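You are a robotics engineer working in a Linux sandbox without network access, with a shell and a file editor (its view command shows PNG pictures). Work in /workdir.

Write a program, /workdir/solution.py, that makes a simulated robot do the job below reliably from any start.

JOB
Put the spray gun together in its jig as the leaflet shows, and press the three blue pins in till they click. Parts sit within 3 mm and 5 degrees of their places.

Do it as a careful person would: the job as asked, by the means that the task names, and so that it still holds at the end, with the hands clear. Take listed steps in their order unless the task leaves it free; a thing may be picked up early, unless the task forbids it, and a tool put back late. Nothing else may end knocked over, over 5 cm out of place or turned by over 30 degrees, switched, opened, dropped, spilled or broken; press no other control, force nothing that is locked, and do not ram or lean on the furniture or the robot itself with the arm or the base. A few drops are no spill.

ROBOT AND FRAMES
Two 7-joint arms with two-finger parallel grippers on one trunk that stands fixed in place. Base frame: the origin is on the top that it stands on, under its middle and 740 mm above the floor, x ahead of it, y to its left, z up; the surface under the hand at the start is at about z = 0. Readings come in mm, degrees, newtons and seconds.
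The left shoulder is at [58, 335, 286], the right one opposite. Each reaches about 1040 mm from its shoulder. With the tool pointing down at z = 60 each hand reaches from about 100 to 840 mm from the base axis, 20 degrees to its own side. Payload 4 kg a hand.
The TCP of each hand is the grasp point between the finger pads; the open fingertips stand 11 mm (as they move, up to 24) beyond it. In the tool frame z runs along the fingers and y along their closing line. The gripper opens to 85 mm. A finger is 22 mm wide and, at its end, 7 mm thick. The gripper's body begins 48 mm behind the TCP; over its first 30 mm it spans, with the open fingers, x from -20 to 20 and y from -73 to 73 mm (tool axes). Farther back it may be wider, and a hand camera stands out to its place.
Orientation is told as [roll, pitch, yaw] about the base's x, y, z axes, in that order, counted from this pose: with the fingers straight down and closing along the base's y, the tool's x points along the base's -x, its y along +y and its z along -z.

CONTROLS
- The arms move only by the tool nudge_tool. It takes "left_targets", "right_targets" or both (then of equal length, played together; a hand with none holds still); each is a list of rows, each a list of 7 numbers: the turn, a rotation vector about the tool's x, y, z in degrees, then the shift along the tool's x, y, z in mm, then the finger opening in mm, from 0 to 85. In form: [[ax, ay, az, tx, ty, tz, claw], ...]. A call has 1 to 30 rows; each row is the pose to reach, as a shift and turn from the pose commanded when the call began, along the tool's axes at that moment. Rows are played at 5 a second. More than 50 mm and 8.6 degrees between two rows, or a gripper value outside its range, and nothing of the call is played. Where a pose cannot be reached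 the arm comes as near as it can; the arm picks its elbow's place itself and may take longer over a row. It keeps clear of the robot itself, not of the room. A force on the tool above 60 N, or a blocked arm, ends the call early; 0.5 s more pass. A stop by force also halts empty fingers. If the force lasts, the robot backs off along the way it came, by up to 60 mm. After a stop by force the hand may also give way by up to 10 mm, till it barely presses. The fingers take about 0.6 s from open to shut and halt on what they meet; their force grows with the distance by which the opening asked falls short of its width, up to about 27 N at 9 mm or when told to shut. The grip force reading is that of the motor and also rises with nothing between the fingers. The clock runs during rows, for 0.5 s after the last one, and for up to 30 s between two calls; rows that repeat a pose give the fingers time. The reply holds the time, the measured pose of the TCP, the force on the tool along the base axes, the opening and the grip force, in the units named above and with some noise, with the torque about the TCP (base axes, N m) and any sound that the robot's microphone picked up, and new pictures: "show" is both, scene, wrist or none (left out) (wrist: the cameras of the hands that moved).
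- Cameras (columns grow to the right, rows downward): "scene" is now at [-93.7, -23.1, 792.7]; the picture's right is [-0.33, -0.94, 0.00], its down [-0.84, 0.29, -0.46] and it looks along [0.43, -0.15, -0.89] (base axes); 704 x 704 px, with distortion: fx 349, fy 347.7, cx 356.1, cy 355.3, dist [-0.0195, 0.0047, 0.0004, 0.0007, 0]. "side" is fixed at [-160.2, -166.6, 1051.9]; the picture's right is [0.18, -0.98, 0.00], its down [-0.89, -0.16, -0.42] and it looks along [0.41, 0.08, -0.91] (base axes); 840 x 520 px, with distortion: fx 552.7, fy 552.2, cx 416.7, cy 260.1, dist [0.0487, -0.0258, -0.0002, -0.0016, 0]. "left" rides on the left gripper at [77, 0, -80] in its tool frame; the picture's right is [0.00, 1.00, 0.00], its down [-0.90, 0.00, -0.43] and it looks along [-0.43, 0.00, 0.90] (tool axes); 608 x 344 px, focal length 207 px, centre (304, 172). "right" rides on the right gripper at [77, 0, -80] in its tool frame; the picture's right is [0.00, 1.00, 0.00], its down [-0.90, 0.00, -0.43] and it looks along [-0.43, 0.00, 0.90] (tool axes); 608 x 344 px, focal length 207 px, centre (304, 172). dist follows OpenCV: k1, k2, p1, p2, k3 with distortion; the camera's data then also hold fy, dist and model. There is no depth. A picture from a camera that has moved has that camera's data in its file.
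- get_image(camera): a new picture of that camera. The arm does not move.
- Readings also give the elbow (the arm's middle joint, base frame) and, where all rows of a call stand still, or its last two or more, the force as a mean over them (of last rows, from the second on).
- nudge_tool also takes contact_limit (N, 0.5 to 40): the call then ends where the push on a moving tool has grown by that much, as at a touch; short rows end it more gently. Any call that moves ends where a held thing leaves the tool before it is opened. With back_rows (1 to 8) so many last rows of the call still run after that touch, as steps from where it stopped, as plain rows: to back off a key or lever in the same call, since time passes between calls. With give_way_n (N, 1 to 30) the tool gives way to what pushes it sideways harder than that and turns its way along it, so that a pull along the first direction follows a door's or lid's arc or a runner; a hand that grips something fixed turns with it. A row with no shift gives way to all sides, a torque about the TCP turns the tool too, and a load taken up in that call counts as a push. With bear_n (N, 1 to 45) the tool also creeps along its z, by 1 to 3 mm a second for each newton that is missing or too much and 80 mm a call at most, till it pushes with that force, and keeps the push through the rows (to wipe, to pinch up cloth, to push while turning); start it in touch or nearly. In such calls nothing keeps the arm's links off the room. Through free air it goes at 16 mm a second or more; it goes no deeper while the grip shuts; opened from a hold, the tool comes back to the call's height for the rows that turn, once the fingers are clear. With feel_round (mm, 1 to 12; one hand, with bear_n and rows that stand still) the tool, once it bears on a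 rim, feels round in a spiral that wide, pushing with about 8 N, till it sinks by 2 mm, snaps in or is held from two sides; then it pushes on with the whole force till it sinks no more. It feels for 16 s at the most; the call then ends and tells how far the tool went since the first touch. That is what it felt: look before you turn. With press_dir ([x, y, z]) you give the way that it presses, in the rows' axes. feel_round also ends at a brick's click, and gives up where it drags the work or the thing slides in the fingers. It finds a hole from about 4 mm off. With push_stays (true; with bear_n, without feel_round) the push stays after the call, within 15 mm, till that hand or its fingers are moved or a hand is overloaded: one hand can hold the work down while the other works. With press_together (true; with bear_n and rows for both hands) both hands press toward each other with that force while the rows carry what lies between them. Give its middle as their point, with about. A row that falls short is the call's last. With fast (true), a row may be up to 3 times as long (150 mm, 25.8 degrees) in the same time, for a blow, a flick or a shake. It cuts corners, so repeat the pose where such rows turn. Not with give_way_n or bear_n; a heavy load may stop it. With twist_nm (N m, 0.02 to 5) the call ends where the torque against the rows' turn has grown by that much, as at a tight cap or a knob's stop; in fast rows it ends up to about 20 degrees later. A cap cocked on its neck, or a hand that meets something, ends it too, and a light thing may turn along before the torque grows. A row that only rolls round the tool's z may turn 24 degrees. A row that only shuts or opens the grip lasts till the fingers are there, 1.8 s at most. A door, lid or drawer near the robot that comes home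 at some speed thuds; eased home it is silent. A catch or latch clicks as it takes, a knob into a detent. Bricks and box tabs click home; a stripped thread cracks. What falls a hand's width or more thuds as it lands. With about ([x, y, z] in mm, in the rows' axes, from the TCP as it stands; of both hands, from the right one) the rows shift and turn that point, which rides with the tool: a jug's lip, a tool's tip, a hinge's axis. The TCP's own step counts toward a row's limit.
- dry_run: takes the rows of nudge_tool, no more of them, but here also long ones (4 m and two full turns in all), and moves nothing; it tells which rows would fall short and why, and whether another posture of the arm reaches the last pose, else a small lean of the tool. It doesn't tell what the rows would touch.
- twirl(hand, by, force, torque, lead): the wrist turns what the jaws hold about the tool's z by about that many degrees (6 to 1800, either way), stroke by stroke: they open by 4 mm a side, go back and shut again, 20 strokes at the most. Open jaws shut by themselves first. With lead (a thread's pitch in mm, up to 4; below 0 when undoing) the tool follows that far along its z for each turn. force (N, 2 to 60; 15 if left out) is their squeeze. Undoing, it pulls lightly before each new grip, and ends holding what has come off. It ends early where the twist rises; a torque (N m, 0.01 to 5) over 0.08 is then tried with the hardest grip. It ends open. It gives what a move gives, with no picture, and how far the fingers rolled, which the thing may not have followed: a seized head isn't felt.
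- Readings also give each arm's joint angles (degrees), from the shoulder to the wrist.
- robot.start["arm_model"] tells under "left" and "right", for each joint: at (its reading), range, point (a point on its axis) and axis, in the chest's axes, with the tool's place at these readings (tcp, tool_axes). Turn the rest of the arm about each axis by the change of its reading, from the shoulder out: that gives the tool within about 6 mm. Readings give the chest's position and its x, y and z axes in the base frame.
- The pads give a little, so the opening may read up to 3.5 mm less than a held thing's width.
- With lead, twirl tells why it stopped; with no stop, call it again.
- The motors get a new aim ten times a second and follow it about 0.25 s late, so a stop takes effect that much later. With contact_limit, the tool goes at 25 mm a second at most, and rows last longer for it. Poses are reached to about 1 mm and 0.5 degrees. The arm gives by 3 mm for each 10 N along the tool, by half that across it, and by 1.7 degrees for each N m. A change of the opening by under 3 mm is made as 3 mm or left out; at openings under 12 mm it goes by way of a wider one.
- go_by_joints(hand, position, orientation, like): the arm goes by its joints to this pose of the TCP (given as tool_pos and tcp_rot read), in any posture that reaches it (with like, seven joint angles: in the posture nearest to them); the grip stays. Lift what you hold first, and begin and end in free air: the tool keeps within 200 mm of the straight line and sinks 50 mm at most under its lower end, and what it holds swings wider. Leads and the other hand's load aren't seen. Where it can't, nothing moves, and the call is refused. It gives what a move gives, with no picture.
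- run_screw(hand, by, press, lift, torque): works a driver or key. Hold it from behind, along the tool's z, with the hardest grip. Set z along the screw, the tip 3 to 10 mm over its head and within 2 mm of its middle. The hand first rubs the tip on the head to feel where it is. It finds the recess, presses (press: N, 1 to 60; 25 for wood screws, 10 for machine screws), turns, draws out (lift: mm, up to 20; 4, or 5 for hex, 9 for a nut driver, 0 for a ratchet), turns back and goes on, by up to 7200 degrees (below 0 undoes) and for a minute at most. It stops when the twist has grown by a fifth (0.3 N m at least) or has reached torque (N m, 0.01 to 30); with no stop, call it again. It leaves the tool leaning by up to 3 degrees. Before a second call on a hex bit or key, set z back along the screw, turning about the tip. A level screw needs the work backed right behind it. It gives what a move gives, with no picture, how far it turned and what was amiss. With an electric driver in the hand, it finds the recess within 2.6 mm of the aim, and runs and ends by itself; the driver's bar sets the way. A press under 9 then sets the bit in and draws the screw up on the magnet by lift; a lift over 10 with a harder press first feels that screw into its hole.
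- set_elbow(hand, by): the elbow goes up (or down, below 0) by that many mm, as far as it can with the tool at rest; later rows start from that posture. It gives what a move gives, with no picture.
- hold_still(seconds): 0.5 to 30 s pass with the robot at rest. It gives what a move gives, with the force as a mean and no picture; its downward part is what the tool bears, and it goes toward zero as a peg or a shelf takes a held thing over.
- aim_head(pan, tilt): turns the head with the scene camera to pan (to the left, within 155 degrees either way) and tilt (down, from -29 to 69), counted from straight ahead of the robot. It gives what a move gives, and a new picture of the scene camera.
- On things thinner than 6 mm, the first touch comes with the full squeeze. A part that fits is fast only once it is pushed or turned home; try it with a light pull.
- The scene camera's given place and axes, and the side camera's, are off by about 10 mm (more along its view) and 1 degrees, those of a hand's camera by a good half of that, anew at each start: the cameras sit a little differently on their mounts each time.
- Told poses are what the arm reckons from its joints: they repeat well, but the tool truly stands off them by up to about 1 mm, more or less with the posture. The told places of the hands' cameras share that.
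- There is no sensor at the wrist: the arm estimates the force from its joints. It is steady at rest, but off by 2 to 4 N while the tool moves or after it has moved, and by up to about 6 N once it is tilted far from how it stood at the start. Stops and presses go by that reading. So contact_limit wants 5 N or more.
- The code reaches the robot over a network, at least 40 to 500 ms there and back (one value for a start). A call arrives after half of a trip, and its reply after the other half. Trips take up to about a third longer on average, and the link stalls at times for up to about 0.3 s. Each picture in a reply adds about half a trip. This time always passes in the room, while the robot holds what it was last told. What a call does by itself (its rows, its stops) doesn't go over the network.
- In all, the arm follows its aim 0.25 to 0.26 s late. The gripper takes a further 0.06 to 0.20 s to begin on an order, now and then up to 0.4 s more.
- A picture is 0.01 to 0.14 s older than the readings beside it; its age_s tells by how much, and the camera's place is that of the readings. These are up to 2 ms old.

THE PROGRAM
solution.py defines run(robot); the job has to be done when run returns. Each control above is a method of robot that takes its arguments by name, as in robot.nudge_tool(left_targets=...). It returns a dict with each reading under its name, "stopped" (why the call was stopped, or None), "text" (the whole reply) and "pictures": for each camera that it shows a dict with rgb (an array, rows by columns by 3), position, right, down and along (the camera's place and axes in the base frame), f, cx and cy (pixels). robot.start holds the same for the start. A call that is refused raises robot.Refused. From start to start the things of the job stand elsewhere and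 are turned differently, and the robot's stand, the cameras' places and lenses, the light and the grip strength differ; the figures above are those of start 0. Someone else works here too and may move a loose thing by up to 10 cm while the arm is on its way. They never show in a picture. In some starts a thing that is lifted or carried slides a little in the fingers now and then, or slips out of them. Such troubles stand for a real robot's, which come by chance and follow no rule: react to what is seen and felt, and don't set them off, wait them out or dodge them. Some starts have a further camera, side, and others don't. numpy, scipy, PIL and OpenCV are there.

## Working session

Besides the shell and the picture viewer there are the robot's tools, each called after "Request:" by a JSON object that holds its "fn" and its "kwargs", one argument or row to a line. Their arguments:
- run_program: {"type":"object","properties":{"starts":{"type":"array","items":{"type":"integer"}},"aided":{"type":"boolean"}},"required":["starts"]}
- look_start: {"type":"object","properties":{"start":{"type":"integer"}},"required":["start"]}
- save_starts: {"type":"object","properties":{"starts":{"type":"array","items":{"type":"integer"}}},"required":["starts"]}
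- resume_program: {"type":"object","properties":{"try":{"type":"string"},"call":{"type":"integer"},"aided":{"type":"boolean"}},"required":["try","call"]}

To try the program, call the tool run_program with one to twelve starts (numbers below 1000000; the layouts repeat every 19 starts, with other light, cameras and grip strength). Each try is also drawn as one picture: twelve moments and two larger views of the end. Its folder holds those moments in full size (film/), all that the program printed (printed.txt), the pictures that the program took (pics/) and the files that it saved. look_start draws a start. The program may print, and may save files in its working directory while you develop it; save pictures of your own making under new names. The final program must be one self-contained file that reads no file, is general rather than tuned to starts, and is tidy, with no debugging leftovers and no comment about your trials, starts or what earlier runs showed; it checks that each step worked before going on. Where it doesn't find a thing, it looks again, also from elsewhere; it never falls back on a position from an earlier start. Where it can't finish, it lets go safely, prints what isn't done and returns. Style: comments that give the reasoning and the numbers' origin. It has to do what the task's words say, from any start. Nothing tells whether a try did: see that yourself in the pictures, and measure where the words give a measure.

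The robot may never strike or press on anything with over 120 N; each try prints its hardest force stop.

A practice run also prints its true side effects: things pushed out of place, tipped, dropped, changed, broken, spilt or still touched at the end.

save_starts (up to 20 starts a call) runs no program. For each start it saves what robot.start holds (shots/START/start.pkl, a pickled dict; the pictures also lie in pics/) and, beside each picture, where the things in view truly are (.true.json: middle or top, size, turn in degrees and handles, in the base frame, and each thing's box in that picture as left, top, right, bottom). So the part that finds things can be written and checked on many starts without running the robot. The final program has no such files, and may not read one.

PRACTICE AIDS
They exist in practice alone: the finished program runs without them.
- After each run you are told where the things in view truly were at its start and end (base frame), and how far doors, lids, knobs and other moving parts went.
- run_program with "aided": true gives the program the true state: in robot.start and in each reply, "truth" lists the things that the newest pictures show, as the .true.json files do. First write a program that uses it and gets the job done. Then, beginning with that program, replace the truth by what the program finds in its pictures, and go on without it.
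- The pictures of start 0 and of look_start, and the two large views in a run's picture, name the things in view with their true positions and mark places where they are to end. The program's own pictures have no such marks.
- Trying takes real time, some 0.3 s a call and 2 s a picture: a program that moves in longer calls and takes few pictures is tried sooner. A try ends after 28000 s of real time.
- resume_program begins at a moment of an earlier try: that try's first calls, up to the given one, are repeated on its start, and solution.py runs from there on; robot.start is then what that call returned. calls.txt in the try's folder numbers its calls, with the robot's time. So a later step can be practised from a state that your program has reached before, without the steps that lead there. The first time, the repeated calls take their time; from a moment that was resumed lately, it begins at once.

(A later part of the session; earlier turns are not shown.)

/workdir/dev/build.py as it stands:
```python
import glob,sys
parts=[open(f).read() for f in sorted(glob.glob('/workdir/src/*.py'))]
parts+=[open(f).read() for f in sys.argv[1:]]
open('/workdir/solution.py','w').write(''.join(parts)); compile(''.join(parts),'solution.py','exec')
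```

View /workdir/tmp/a.png

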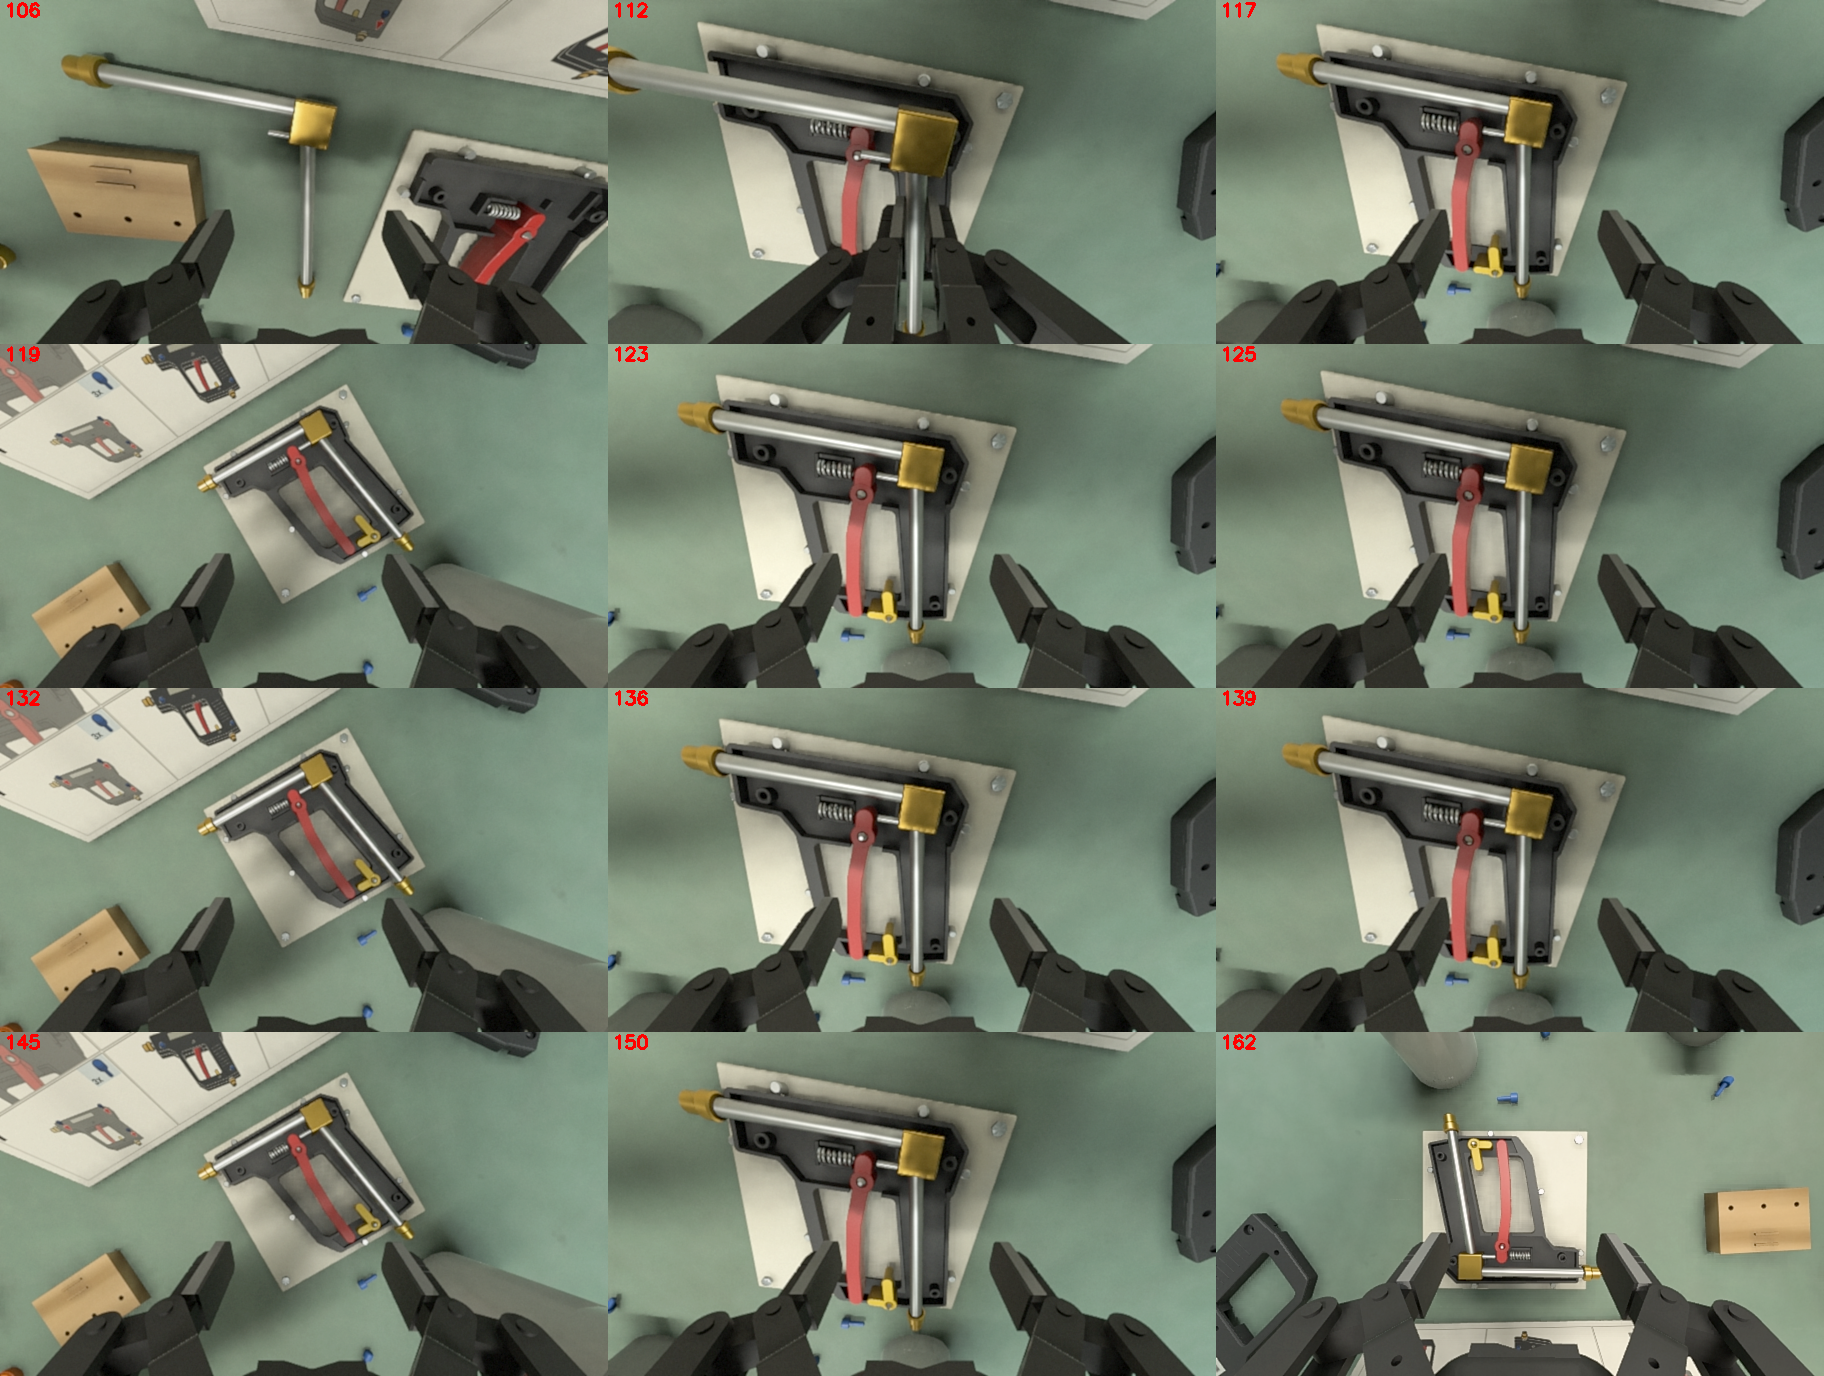

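```bash
cd /workdir && python3 dev/build.py dev/hooks.py; grep -B14 -A3 "don't get down" runs/042_start124/log.txt | cut -c1-170
```

```text
  #108 340s r go (444.4,-146.3,70.7|183,0,16) q[65,37,48,125,-60,23,31]  
  #109 342s r go (465.6,-113.1,63.9|180,-0,25) q[69,40,44,126,-80,12,40]  
    fit v110 PIN [-0.3  0.4 -0.  -1.9 -1. ] 0.95/38
    fit v110 PIN [ 0.2  0.2  0.   0.  -0.   0.1] 0.79/19
    options (491.6,-98.8,6.4|[  2.5   4.1 -63.4]) 0 rD0:4.5 rD1:4.6 lD1:7.0 lD0:7.3 rub 0.9
  #111 347s r go (437.3,-105.3,71.6|169,-2,4) q[55,37,34,112,-34,36,-11]  
  #112 353s r go (381.0,-91.1,86.9|132,23,33) q[64,50,14,90,18,72,-110]  
  #113 356s r go (362.5,-86.7,92.1|117,0,56) q[76,54,14,94,31,74,-148]  
  #115 358s r go (480.9,-76.8,61.2|117,-0,56) q[58,62,2,79,44,79,-146]  
    fit v114 PIN+PIN [ 1.  -2.9  0.3 -0.9 -5.4] 0.70/27 0.76/34
    fit v116 PIN [ 1.  -3.1 -0.  -0.6  0. ] 0.76/34
  #117 364s r nu (488.2,-92.5,25.5|116,0,60) gap 25.3 F[0, 1, 2] TOUCH 
  #118 365s r nu (488.3,-92.3,25.5|116,0,60) gap 25.5 F[-1, -1, 6]  
  #119 367s r nu (488.2,-92.2,25.4|116,0,60) gap 25.5 F[0, -2, 10]  
Setback: the fingers don't get down to the pin 1.
  #120 370s r nu (480.2,-77.4,58.1|116,-0,60) gap 85.1 F[2, -1, -1]  
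===== pin 1 at call 120
    options (492.5,-101.4,5.7|[  0.   0. -64.]) 120 lD0:9.2 lD1:9.8 rD0:11.5 rD1:12.5 rub 1.2
```

Request:
{"fn": "run_program", "kwargs": {
  "starts": [132,136,128,130,137,138,139,140],
  "aided": true
}}

```text
start 132: the program ran to its end; ended at 647 s after 221 calls; force stops 0; side effects: none; picture: runs/044_start132/film.png
truly, at the start (base frame, mm): safety catch middle [244.0, 172.0, 10.0], turned 172.0 degrees; trigger middle [131.0, -26.0, 10.0], turned -98.0 degrees; gun valve middle [277.0, -5.0, 10.0], turned -90.0 degrees; gun cover middle [393.0, -581.0, 7.0], turned -145.0 degrees; trigger spring middle [297.0, 72.0, 25.0], turned -87.0 degrees; push pin middle [106.0, 30.0, 6.0], turned -37.0 degrees; push pin middle [120.0, -245.0, 6.0], turned -86.0 degrees; push pin middle [31.0, -190.0, 6.0], turned 125.0 degrees; leaflet middle [507.0, -200.0, 133.0], turned -88.0 degrees; gun shell middle [264.0, -249.0, 20.0], turned -90.0 degrees; parts block middle [275.0, 71.0, 11.0], turned -87.0 degrees; pump manifold middle [340.0, 280.0, 28.0], turned -90.0 degrees
truly, at the end (base frame, mm): safety catch middle [197.0, -275.0, 19.0], turned -91.0 degrees; trigger middle [253.0, -248.0, 20.0], turned -92.0 degrees; gun valve middle [249.0, -227.0, 20.0], turned -91.0 degrees; gun cover middle [264.0, -249.0, 27.0], turned -91.0 degrees; trigger spring middle [320.0, -229.0, 20.0], turned -90.0 degrees; push pin middle [327.0, -312.0, 25.0], turned 98.0 degrees; push pin middle [323.0, -176.0, 25.0], turned 131.0 degrees; push pin middle [197.0, -326.0, 25.0], turned 58.0 degrees; ceramic plunger middle [240.0, 685.0, 20.0], turned -90.0 degrees; ceramic plunger middle [240.0, 801.0, 20.0],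 turned -90.0 degrees; brass ring middle [170.0, 355.0, 5.0], turned -90.0 degrees; plunger seal middle [240.0, 355.0, 5.0], turned -90.0 degrees; leaflet middle [529.0, 520.0, 133.0], turned -90.0 degrees
#88 the valve doesn't seem to sit right. | #97 the fingers don't get down to the valve. | #221 The spray gun is put together. [647s 305MB]

start 136: the program ran to its end; ended at 613 s after 204 calls; force stops 0; side effects: none; picture: runs/044_start136/film.png
truly, at the start (base frame, mm): safety catch middle [226.0, -46.0, 10.0], turned -39.0 degrees; trigger middle [193.0, -191.0, 10.0], turned 160.0 degrees; gun valve middle [374.0, 79.0, 10.0], turned -92.0 degrees; gun cover middle [205.0, -502.0, 7.0], turned 14.0 degrees; trigger spring middle [359.0, 107.0, 25.0], turned -108.0 degrees; push pin middle [380.0, -59.0, 6.0], turned -135.0 degrees; push pin middle [325.0, 216.0, 6.0], turned 153.0 degrees; push pin middle [166.0, 78.0, 6.0], turned 174.0 degrees; leaflet middle [610.0, -220.0, 133.0], turned -94.0 degrees; pump manifold middle [440.0, 330.0, 28.0], turned -90.0 degrees; parts block middle [338.0, 114.0, 11.0], turned -108.0 degrees; gun shell middle [364.0, -199.0, 20.0], turned -90.0 degrees; plunger seal middle [340.0, 277.0, 5.0], turned -90.0 degrees; plunger seal middle [340.0, 341.0, 5.0], turned -90.0 degrees; brass ring middle [270.0, 277.0, 5.0], turned -90.0 degrees; brass ring middle [270.0, 341.0, 5.0], turned -90.0 degrees
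truly, at the end (base frame, mm): safety catch middle [298.0, -226.0, 19.0], turned -91.0 degrees; trigger middle [354.0, -199.0, 20.0], turned -90.0 degrees; gun valve middle [348.0, -177.0, 20.0], turned -90.0 degrees; gun cover middle [364.0, -198.0, 27.0], turned -90.0 degrees; trigger spring middle [419.0, -178.0, 20.0], turned -90.0 degrees; push pin middle [422.0, -125.0, 25.0], turned 112.0 degrees; push pin middle [428.0, -261.0, 25.0], turned 127.0 degrees; push pin middle [298.0, -277.0, 25.0], turned 133.0 degrees; ceramic plunger middle [340.0, 851.0, 20.0], turned -90.0 degrees; brass ring middle [270.0, 405.0, 5.0], turned -90.0 degrees; plunger seal middle [340.0, 405.0, 5.0], turned -90.0 degrees
#106 stopped (right hand): the held thing left the tool. | #204 The spray gun is put together. [613s 310MB]

start 128: the program ran to its end; ended at 665 s after 247 calls; force stops 0; side effects: none; picture: runs/044_start128/film.png
truly, at the start (base frame, mm): safety catch middle [396.0, 206.0, 10.0], turned -64.0 degrees; trigger middle [166.0, -6.0, 10.0], turned -68.0 degrees; gun valve middle [327.0, 45.0, 10.0], turned -90.0 degrees; gun cover middle [275.0, -560.0, 7.0], turned 9.0 degrees; trigger spring middle [337.0, 131.0, 25.0], turned -91.0 degrees; push pin middle [72.0, 143.0, 6.0], turned -137.0 degrees; push pin middle [81.0, 93.0, 6.0], turned -180.0 degrees; push pin middle [561.0, 30.0, 6.0], turned -162.0 degrees; leaflet middle [563.0, -228.0, 133.0], turned -86.0 degrees; pump manifold middle [390.0, 330.0, 28.0], turned -90.0 degrees; gun shell middle [314.0, -199.0, 20.0], turned -90.0 degrees; plunger seal middle [290.0, 277.0, 5.0], turned -90.0 degrees; plunger seal middle [290.0, 341.0, 5.0], turned -90.0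 degrees; parts block middle [315.0, 131.0, 11.0], turned -91.0 degrees; plunger seal middle [290.0, 405.0, 5.0], turned -90.0 degrees; leaflet middle [579.0, 570.0, 133.0], turned -90.0 degrees
truly, at the end (base frame, mm): safety catch middle [247.0, -226.0, 19.0], turned -90.0 degrees; trigger middle [304.0, -198.0, 20.0], turned -91.0 degrees; gun valve middle [299.0, -177.0, 20.0], turned -90.0 degrees; gun cover middle [314.0, -198.0, 27.0], turned -90.0 degrees; trigger spring middle [370.0, -178.0, 20.0], turned 89.0 degrees; push pin middle [378.0, -261.0, 25.0], turned -90.0 degrees; push pin middle [373.0, -125.0, 25.0], turned 149.0 degrees; push pin middle [248.0, -277.0, 25.0], turned -86.0 degrees; ceramic plunger middle [290.0, 735.0, 20.0], turned -90.0 degrees; ceramic plunger middle [290.0, 793.0, 20.0], turned -90.0 degrees; brass ring middle [220.0, 405.0, 5.0], turned -90.0 degrees; plunger seal middle [290.0, 405.0, 5.0], turned -90.0 degrees
#99 the spring doesn't go down to its place. | #206 DRAG pin 3 | #247 The spray gun is put together. [665s 310MB]

start 130: the program ran to its end; ended at 590 s after 192 calls; force stops 0; side effects: none; picture: runs/044_start130/film.png
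truly, at the start (base frame, mm): safety catch middle [198.0, -173.0, 10.0], turned -65.0 degrees; trigger middle [324.0, -59.0, 10.0], turned -85.0 degrees; gun valve middle [363.0, -5.0, 10.0], turned -86.0 degrees; gun cover middle [353.0, -492.0, 7.0], turned -92.0 degrees; trigger spring middle [352.0, 73.0, 25.0], turned -87.0 degrees; push pin middle [370.0, 183.0, 6.0], turned 35.0 degrees; push pin middle [494.0, -136.0, 6.0], turned -160.0 degrees; push pin middle [160.0, -90.0, 6.0], turned -17.0 degrees; leaflet middle [626.0, -234.0, 133.0], turned -89.0 degrees; gun shell middle [364.0, -249.0, 20.0], turned -90.0 degrees; parts block middle [330.0, 72.0, 11.0], turned -87.0 degrees; pump manifold middle [440.0, 280.0, 28.0], turned -90.0 degrees; plunger seal middle [340.0, 227.0, 5.0], turned -90.0 degrees
truly, at the end (base frame, mm): safety catch middle [298.0, -276.0, 19.0], turned -90.0 degrees; trigger middle [355.0, -248.0, 20.0], turned -90.0 degrees; gun valve middle [350.0, -227.0, 20.0], turned -90.0 degrees; gun cover middle [365.0, -248.0, 27.0], turned -90.0 degrees; trigger spring middle [420.0, -228.0, 20.0], turned -90.0 degrees; push pin middle [298.0, -327.0, 26.0], turned -68.0 degrees; push pin middle [423.0, -175.0, 25.0], turned -79.0 degrees; push pin middle [428.0, -311.0, 26.0], turned -111.0 degrees
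#83 the cover slipped out of the fingers. | #192 The spray gun is put together. [590s 284MB]

start 137: the program ran to its end; ended at 580 s after 215 calls; force stops 0; side effects: none; picture: runs/044_start137/film.png
truly, at the start (base frame, mm): safety catch middle [122.0, 219.0, 10.0], turned 76.0 degrees; trigger middle [340.0, 42.0, 10.0], turned -77.0 degrees; gun valve middle [377.0, 95.0, 10.0], turned -90.0 degrees; gun cover middle [295.0, -458.0, 7.0], turned 172.0 degrees; trigger spring middle [414.0, 173.0, 25.0], turned -87.0 degrees; push pin middle [163.0, -131.0, 6.0], turned 63.0 degrees; push pin middle [101.0, 118.0, 6.0], turned 128.0 degrees; push pin middle [377.0, 274.0, 6.0], turned -67.0 degrees; pump manifold middle [440.0, 380.0, 28.0], turned -90.0 degrees; leaflet middle [602.0, -133.0, 133.0], turned -90.0 degrees; leaflet middle [629.0, 620.0, 133.0], turned -90.0 degrees; gun shell middle [364.0, -149.0, 20.0], turned -90.0 degrees; plunger seal middle [340.0, 391.0, 5.0], turned -90.0 degrees; plunger seal middle [340.0, 455.0, 5.0], turned -90.0 degrees; plunger seal middle [340.0, 327.0, 5.0], turned -90.0 degrees; parts block middle [392.0, 172.0, 11.0], turned -87.0 degrees
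truly, at the end (base frame, mm): safety catch middle [298.0, -175.0, 19.0], turned -89.0 degrees; trigger middle [354.0, -148.0, 20.0], turned -90.0 degrees; gun valve middle [350.0, -126.0, 20.0], turned -90.0 degrees; gun cover middle [365.0, -148.0, 27.0], turned -90.0 degrees; trigger spring middle [420.0, -129.0, 20.0], turned -90.0 degrees; push pin middle [423.0, -75.0, 25.0], turned 134.0 degrees; push pin middle [428.0, -211.0, 25.0], turned 130.0 degrees; push pin middle [298.0, -227.0, 25.0], turned -16.0 degrees; ceramic plunger middle [340.0, 785.0, 20.0], turned -90.0 degrees; brass ring middle [270.0, 455.0, 5.0], turned -90.0 degrees; ceramic plunger middle [340.0, 843.0, 20.0], turned -90.0 degrees; plunger seal middle [340.0, 455.0, 5.0], turned -90.0 degrees; brass ring middle [270.0, 391.0, 5.0], turned -90.0 degrees; ceramic plunger middle [340.0, 901.0, 20.0], turned -90.0 degrees
#215 The spray gun is put together. [580s 320MB]

start 138: the program ran to its end; ended at 793 s after 262 calls; force stops 0; side effects: none; picture: runs/044_start138/film.png
truly, at the start (base frame, mm): safety catch middle [355.0, 234.0, 10.0], turned -20.0 degrees; trigger middle [109.0, -8.0, 10.0], turned -30.0 degrees; gun valve middle [327.0, 95.0, 10.0], turned -90.0 degrees; gun cover middle [285.0, -426.0, 7.0], turned -117.0 degrees; trigger spring middle [335.0, 111.0, 25.0], turned -64.0 degrees; push pin middle [230.0, 250.0, 6.0], turned 161.0 degrees; push pin middle [182.0, -34.0, 6.0], turned 121.0 degrees; push pin middle [463.0, 244.0, 6.0], turned -93.0 degrees; leaflet middle [551.0, -78.0, 133.0], turned -92.0 degrees; pump manifold middle [390.0, 380.0, 28.0], turned -90.0 degrees; gun shell middle [314.0, -149.0, 20.0],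 turned -90.0 degrees; plunger seal middle [290.0, 327.0, 5.0], turned -90.0 degrees; plunger seal middle [290.0, 391.0, 5.0], turned -90.0 degrees; parts block middle [315.0, 102.0, 11.0], turned -64.0 degrees; plunger seal middle [290.0, 455.0, 5.0], turned -90.0 degrees; brass ring middle [220.0, 327.0, 5.0], turned -90.0 degrees
truly, at the end (base frame, mm): safety catch middle [248.0, -176.0, 19.0], turned -91.0 degrees; trigger middle [304.0, -148.0, 20.0], turned -90.0 degrees; gun valve middle [299.0, -126.0, 20.0], turned -90.0 degrees; gun cover middle [315.0, -148.0, 27.0], turned -90.0 degrees; trigger spring middle [370.0, -127.0, 20.0], turned -90.0 degrees; push pin middle [378.0, -211.0, 25.0], turned -92.0 degrees; push pin middle [373.0, -75.0, 25.0], turned -174.0 degrees; push pin middle [248.0, -226.0, 25.0], turned 124.0 degrees; brass ring middle [220.0, 455.0, 5.0], turned -90.0 degrees; ceramic plunger middle [290.0, 843.0, 20.0], turned -90.0 degrees; plunger seal middle [290.0, 455.0, 5.0], turned -90.0 degrees; brass ring middle [220.0, 391.0, 5.0], turned -90.0 degrees; ceramic plunger middle [290.0, 901.0, 20.0], turned -90.0 degrees; plunger seal middle [290.0, 391.0, 5.0], turned -90.0 degrees
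#73 stopped (right hand): the held thing left the tool. | #86 DRAG spring | #96 DRAG spring | #138 the valve doesn't seem to sit right. | #261 The spray gun is put together. [793s 305MB]

start 139: the program ran to its end; ended at 604 s after 216 calls; force stops 0; side effects: none; picture: runs/044_start139/film.png
truly, at the start (base frame, mm): safety catch middle [218.0, 24.0, 10.0], turned 117.0 degrees; trigger middle [355.0, 134.0, 10.0], turned -91.0 degrees; gun valve middle [400.0, 165.0, 10.0], turned -89.0 degrees; gun cover middle [307.0, -383.0, 7.0], turned 136.0 degrees; trigger spring middle [329.0, 222.0, 25.0], turned -90.0 degrees; push pin middle [177.0, 294.0, 6.0], turned 2.0 degrees; push pin middle [493.0, 3.0, 6.0], turned -97.0 degrees; push pin middle [145.0, 79.0, 6.0], turned -104.0 degrees; leaflet middle [621.0, -90.0, 133.0], turned -92.0 degrees; parts block middle [307.0, 222.0, 11.0], turned -90.0 degrees; gun shell middle [364.0, -99.0, 20.0], turned -90.0 degrees; plunger seal middle [340.0, 377.0, 5.0], turned -90.0 degrees; pump manifold middle [440.0, 430.0, 28.0], turned -90.0 degrees; brass ring middle [270.0, 377.0, 5.0], turned -90.0 degrees; plunger seal middle [340.0, 441.0, 5.0], turned -90.0 degrees; brass ring middle [270.0, 441.0, 5.0], turned -90.0 degrees
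truly, at the end (base frame, mm): safety catch middle [298.0, -126.0, 19.0], turned -90.0 degrees; trigger middle [354.0, -98.0, 20.0], turned -91.0 degrees; gun valve middle [349.0, -77.0, 20.0], turned -90.0 degrees; gun cover middle [364.0, -99.0, 27.0], turned -90.0 degrees; trigger spring middle [420.0, -78.0, 20.0], turned -90.0 degrees; push pin middle [298.0, -177.0, 25.0], turned -86.0 degrees; push pin middle [423.0, -25.0, 25.0], turned 81.0 degrees; push pin middle [428.0, -161.0, 25.0], turned 100.0 degrees; brass ring middle [270.0, 505.0, 5.0], turned -90.0 degrees; plunger seal middle [340.0, 505.0, 5.0], turned -90.0 degrees; brass ring middle [270.0, 441.0, 5.0], turned -90.0 degrees; ceramic plunger middle [340.0, 835.0, 20.0], turned -90.0 degrees; plunger seal middle [340.0, 441.0, 5.0], turned -90.0 degrees; brass ring middle [270.0, 377.0, 5.0], turned -90.0 degrees
#215 The spray gun is put together. [604s 313MB]

start 140: the program ran to its end; ended at 1427 s after 459 calls; force stops 0; side effects: none; picture: runs/044_start140/film.png
truly, at the start (base frame, mm): safety catch middle [209.0, 172.0, 10.0], turned 1.0 degrees; trigger middle [235.0, -25.0, 10.0], turned -89.0 degrees; gun valve middle [377.0, 45.0, 10.0], turned -90.0 degrees; gun cover middle [352.0, -504.0, 7.0], turned -30.0 degrees; trigger spring middle [387.0, 125.0, 25.0], turned -90.0 degrees; push pin middle [512.0, 209.0, 6.0], turned 88.0 degrees; push pin middle [232.0, 23.0, 6.0], turned 155.0 degrees; push pin middle [530.0, 57.0, 6.0], turned -89.0 degrees; leaflet middle [596.0, -184.0, 133.0], turned -89.0 degrees; pump manifold middle [440.0, 330.0, 28.0], turned -90.0 degrees; parts block middle [365.0, 125.0, 11.0], turned -90.0 degrees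; plunger seal middle [340.0, 277.0, 5.0], turned -90.0 degrees; gun shell middle [364.0, -199.0, 20.0], turned -90.0 degrees; plunger seal middle [340.0, 341.0, 5.0], turned -90.0 degrees; brass ring middle [270.0, 277.0, 5.0], turned -90.0 degrees; brass ring middle [270.0, 341.0, 5.0], turned -90.0 degrees
truly, at the end (base frame, mm): safety catch middle [297.0, -226.0, 19.0], turned -91.0 degrees; trigger middle [354.0, -198.0, 20.0], turned -91.0 degrees; gun valve middle [349.0, -177.0, 20.0], turned -91.0 degrees; gun cover middle [364.0, -199.0, 27.0], turned -90.0 degrees; trigger spring middle [419.0, -180.0, 20.0], turned -90.0 degrees; push pin middle [297.0, -277.0, 25.0], turned -153.0 degrees; push pin middle [423.0, -126.0, 25.0], turned 152.0 degrees; push pin middle [427.0, -262.0, 25.0], turned 163.0 degrees; ceramic plunger middle [340.0, 735.0, 20.0], turned -90.0 degrees; ceramic plunger middle [340.0, 851.0, 20.0], turned -90.0 degrees; brass ring middle [270.0, 405.0, 5.0], turned -90.0 degrees; plunger seal middle [340.0, 405.0, 5.0], turned -90.0 degrees
#27 stopped (right hand): the held thing left the tool. | #109 the cover isn't where it was. | #184 stopped (left hand): the held thing left the tool. | #227 NODRAG pin 3 | #227 no hand can take the pin 3 as it lies. | #245 NODRAG pin 3 | #245 no hand can take the pin 3 as it lies. | #287 the pin 3 isn't where it was. | #309 the pin 3 isn't where it was. | #336 the pin 3 isn't where it was. | #360 the pin 3 isn't where it was. | #383 the pin 3 isn't where it was. | #459 The spray gun is put together. [1426s 469MB]
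```

```bash
cd /workdir && ls && python3 dev/build.py && cmp solution.py tmp/final_b.py && echo same && wc -l solution.py
```

```text
__pycache__
dev
pics
runs
shots
solution.py
src
start0
tmp
same
2441 solution.py
```

```bash
cd /workdir && for s in 132 138 140 128; do echo "=== $s"; ls runs/044_start$s | head -20; grep -v '^\s*$' runs/044_start$s/printed.txt | tail -30 | cut -c1-200; done
```

```text
=== 132
calls.txt
ck100.pkl.gz
ck121.pkl.gz
ck147.pkl.gz
ck180.pkl.gz
ck44.pkl.gz
ck59.pkl.gz
ck74.pkl.gz
ck88.pkl.gz
ck98.pkl.gz
film
film.png
fits.pkl
log.txt
pics
printed.txt
solution.py
t002.pkl.gz
t005.pkl.gz
t007.pkl.gz
#88 the valve doesn't seem to sit right. | #97 the fingers don't get down to the valve. | #221 The spray gun is put together. [647s 305MB]
=== 138
calls.txt
ck125.pkl.gz
ck138.pkl.gz
ck140.pkl.gz
ck155.pkl.gz
ck195.pkl.gz
ck221.pkl.gz
ck46.pkl.gz
ck62.pkl.gz
ck75.pkl.gz
film
film.png
fits.pkl
log.txt
pics
printed.txt
solution.py
t002.pkl.gz
t006.pkl.gz
t008.pkl.gz
#73 stopped (right hand): the held thing left the tool. | #86 DRAG spring | #96 DRAG spring | #138 the valve doesn't seem to sit right. | #261 The spray gun is put together. [793s 305MB]
=== 140
calls.txt
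ck101.pkl.gz
ck109.pkl.gz
ck126.pkl.gz
ck150.pkl.gz
ck186.pkl.gz
ck213.pkl.gz
ck227.pkl.gz
ck245.pkl.gz
ck287.pkl.gz
ck29.pkl.gz
ck309.pkl.gz
ck336.pkl.gz
ck360.pkl.gz
ck383.pkl.gz
ck58.pkl.gz
ck73.pkl.gz
ck87.pkl.gz
film
film.png
#27 stopped (right hand): the held thing left the tool. | #109 the cover isn't where it was. | #184 stopped (left hand): the held thing left the tool. | #227 NODRAG pin 3 | #227 no hand can take the p
=== 128
calls.txt
ck103.pkl.gz
ck121.pkl.gz
ck134.pkl.gz
ck151.pkl.gz
ck173.pkl.gz
ck197.pkl.gz
ck47.pkl.gz
ck61.pkl.gz
film
film.png
fits.pkl
log.txt
pics
printed.txt
solution.py
t002.pkl.gz
t005.pkl.gz
t007.pkl.gz
t009.pkl.gz
#99 the spring doesn't go down to its place. | #206 DRAG pin 3 | #247 The spray gun is put together. [665s 310MB]
```

```bash
cd /workdir && cat runs/044_start140/printed.txt | tr '|' '\n' | cut -c1-200; echo; wc -l runs/044_start140/log.txt; sed -n 1,400p runs/044_start140/log.txt | cut -c1-190 | awk 'NR>0' | grep -n -i -E 'pin|NODRAG|hand' | tail -90
```

```text
#27 stopped (right hand): the held thing left the tool. 
 #109 the cover isn't where it was. 
 #184 stopped (left hand): the held thing left the tool. 
 #227 NODRAG pin 3 
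 #227 no hand can take the pin 3 as it lies. 
 #245 NODRAG pin 3 
 #245 no hand can take the pin 3 as it lies. 
 #287 the pin 3 isn't where it was. 
 #309 the pin 3 isn't where it was. 
 #336 the pin 3 isn't where it was. 
 #360 the pin 3 isn't where it was. 
 #383 the pin 3 isn't where it was. 
 #459 The spray gun is put together. [1426s 469MB]

746 runs/044_start140/log.txt
35:  #26 94s r go (309.2,-228.2,82.9|10,0,10) q[60,34,56,129,-38,48,-146] stopped (right hand): the held thing left the tool; the commanded pose is now the measured 
38:   TRAVEL FAILED 24 (309.3,-227.9,83.5|10,0,10) stopped (right hand): the held thing left the tool
39:Setback: stopped (right hand): the held thing left the tool.
281:===== pin 1 at call 126
284:    fit v128 PIN [ 0.3  0.4  0.   2.4 -1.4] 1.00/38
285:    fit v128 PIN [-0.1 -0.1  0.   0.  -0.   0.6] 0.80/20
291:    fit v132 PIN+PIN [ 0.9  0.6  1.  -0.2 -7.3] 0.81/27 0.86/35
292:    fit v134 PIN [ 0.7  0.7  0.  -0.2 -0. ] 0.85/34
295:      TRUTH push pin [232, 24, 6, -118, 90]
297:      TRUTH push pin [232, 24, 54, -108, 90]
299:      TRUTH push pin [326, -49, 49, 155, 45]
301:      TRUTH push pin [359, -74, 51, 154, 30]
303:      TRUTH push pin [391, -99, 55, 153, 15]
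305:      TRUTH push pin [422, -123, 61, 152, 0]
306:    fit v142 PIN [-0.   0.   0.1 -0.   0.6 -0. ] 0.97/30
310:      TRUTH push pin [423, -125, 38, 152, 0]
311:    lower pin 1 short 0.8
317:    sits pin 1 True
321:      TRUTH push pin [423, -125, 25, 152, 1]
323:===== pin 2 at call 150
328:    fit v154 PIN [-0.2 -0.1  0.  -2.3 -0.9] 1.00/38
329:    fit v154 PIN [ 0.2 -0.9  0.   0.   0.  -0.1] 0.77/22
333:    fit v156 PIN+PIN [ 0.4  0.6  0.8  0.3 -6.4] 0.93/27 1.00/34
334:    fit v158 PIN [ 0.4  0.7 -0.   0.1  0. ] 1.00/34
341:    fit v164 PIN [ 0.7 -0.7 -0.   0.  -0.9] 0.97/36
344:      TRUTH push pin [512, 209, 6, 0, 90]
346:      TRUTH push pin [512, 209, 54, 0, 90]
348:      TRUTH push pin [499, 180, 54, -94, 94]
350:      TRUTH push pin [500, 180, 7, -95, 94]
351:    lower pin 2 short -0.1
353:      TRUTH push pin [502, 179, 6, -25, 88]
355:      TRUTH push pin [503, 179, 6, -28, 90]
358:    fit v173 PIN [ 0.2  0.7 -0.  -1.2 -3.2] 1.00/36
359:    fit v173 PIN [-0.6 -0.5  0.  -0.  -1.6] 1.00/34
360:    fit v173 PIN [ 0.   0.   0.  -0.  -0.   0.2] 0.89/18
361:    fit v173 PIN [ 0.4  0.3 -0.   0.  -0.   0.2] 0.61/33
365:    fit v175 PIN+PIN [-0.2 -0.   1.1  0.2 -6.5] 0.85/26 0.85/33
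366:    fit v177 PIN [-0.2  0.2 -0.   0.3  0. ] 0.85/33
369:      TRUTH push pin [502, 180, 7, -25, 90]
371:      TRUTH push pin [502, 179, 55, -25, 90]
373:      TRUTH push pin [490, 163, 45, 55, 45]
375:      TRUTH push pin [494, 150, 48, 83, 17]
376:  #183 570s l go (459.9,-15.1,80.4|-50,-0,-30) q[59,37,31,120,-100,24,-73] stopped (left hand): the held thing left the tool; the commanded pose is now the measured  
377:      TRUTH push pin [471, -27, 12, 97, 0]
379:      TRUTH push pin [471, -27, 14, 97, 0]
380:   TRAVEL FAILED 180 (418.0,-248.0,85.1|-50,0,-30) stopped (left hand): the held thing left the tool
381:Setback: stopped (left hand): the held thing left the tool.
384:===== pin 2 at call 186
387:    fit v188 PIN [-0.1  0.3 -0.   2.9 -1.3] 0.97/38
388:    fit v188 PIN [-0.1 -0.5  0.   2.4  0.3] 0.29/35
389:    fit v188 PIN [0.1 0.6 0.  0.  0.  0. ] 0.42/33
390:    fit v188 PIN [-0.8 -0.5  0.  -0.   0.  -0. ] 0.50/18
394:    fit v192 PIN [-0.2  0.2  0.   1.5 -0.8] 1.00/35
395:    fit v192 PIN [-0.3 -0.7  0.   1.   0.1] 0.47/38
396:    fit v192 PIN [-0.2  0.1  0.  -0.  -0.   0.9] 0.78/18
397:    fit v192 PIN [-0.8 -1.3  0.  -0.  -0.   0.1] 0.41/32
```

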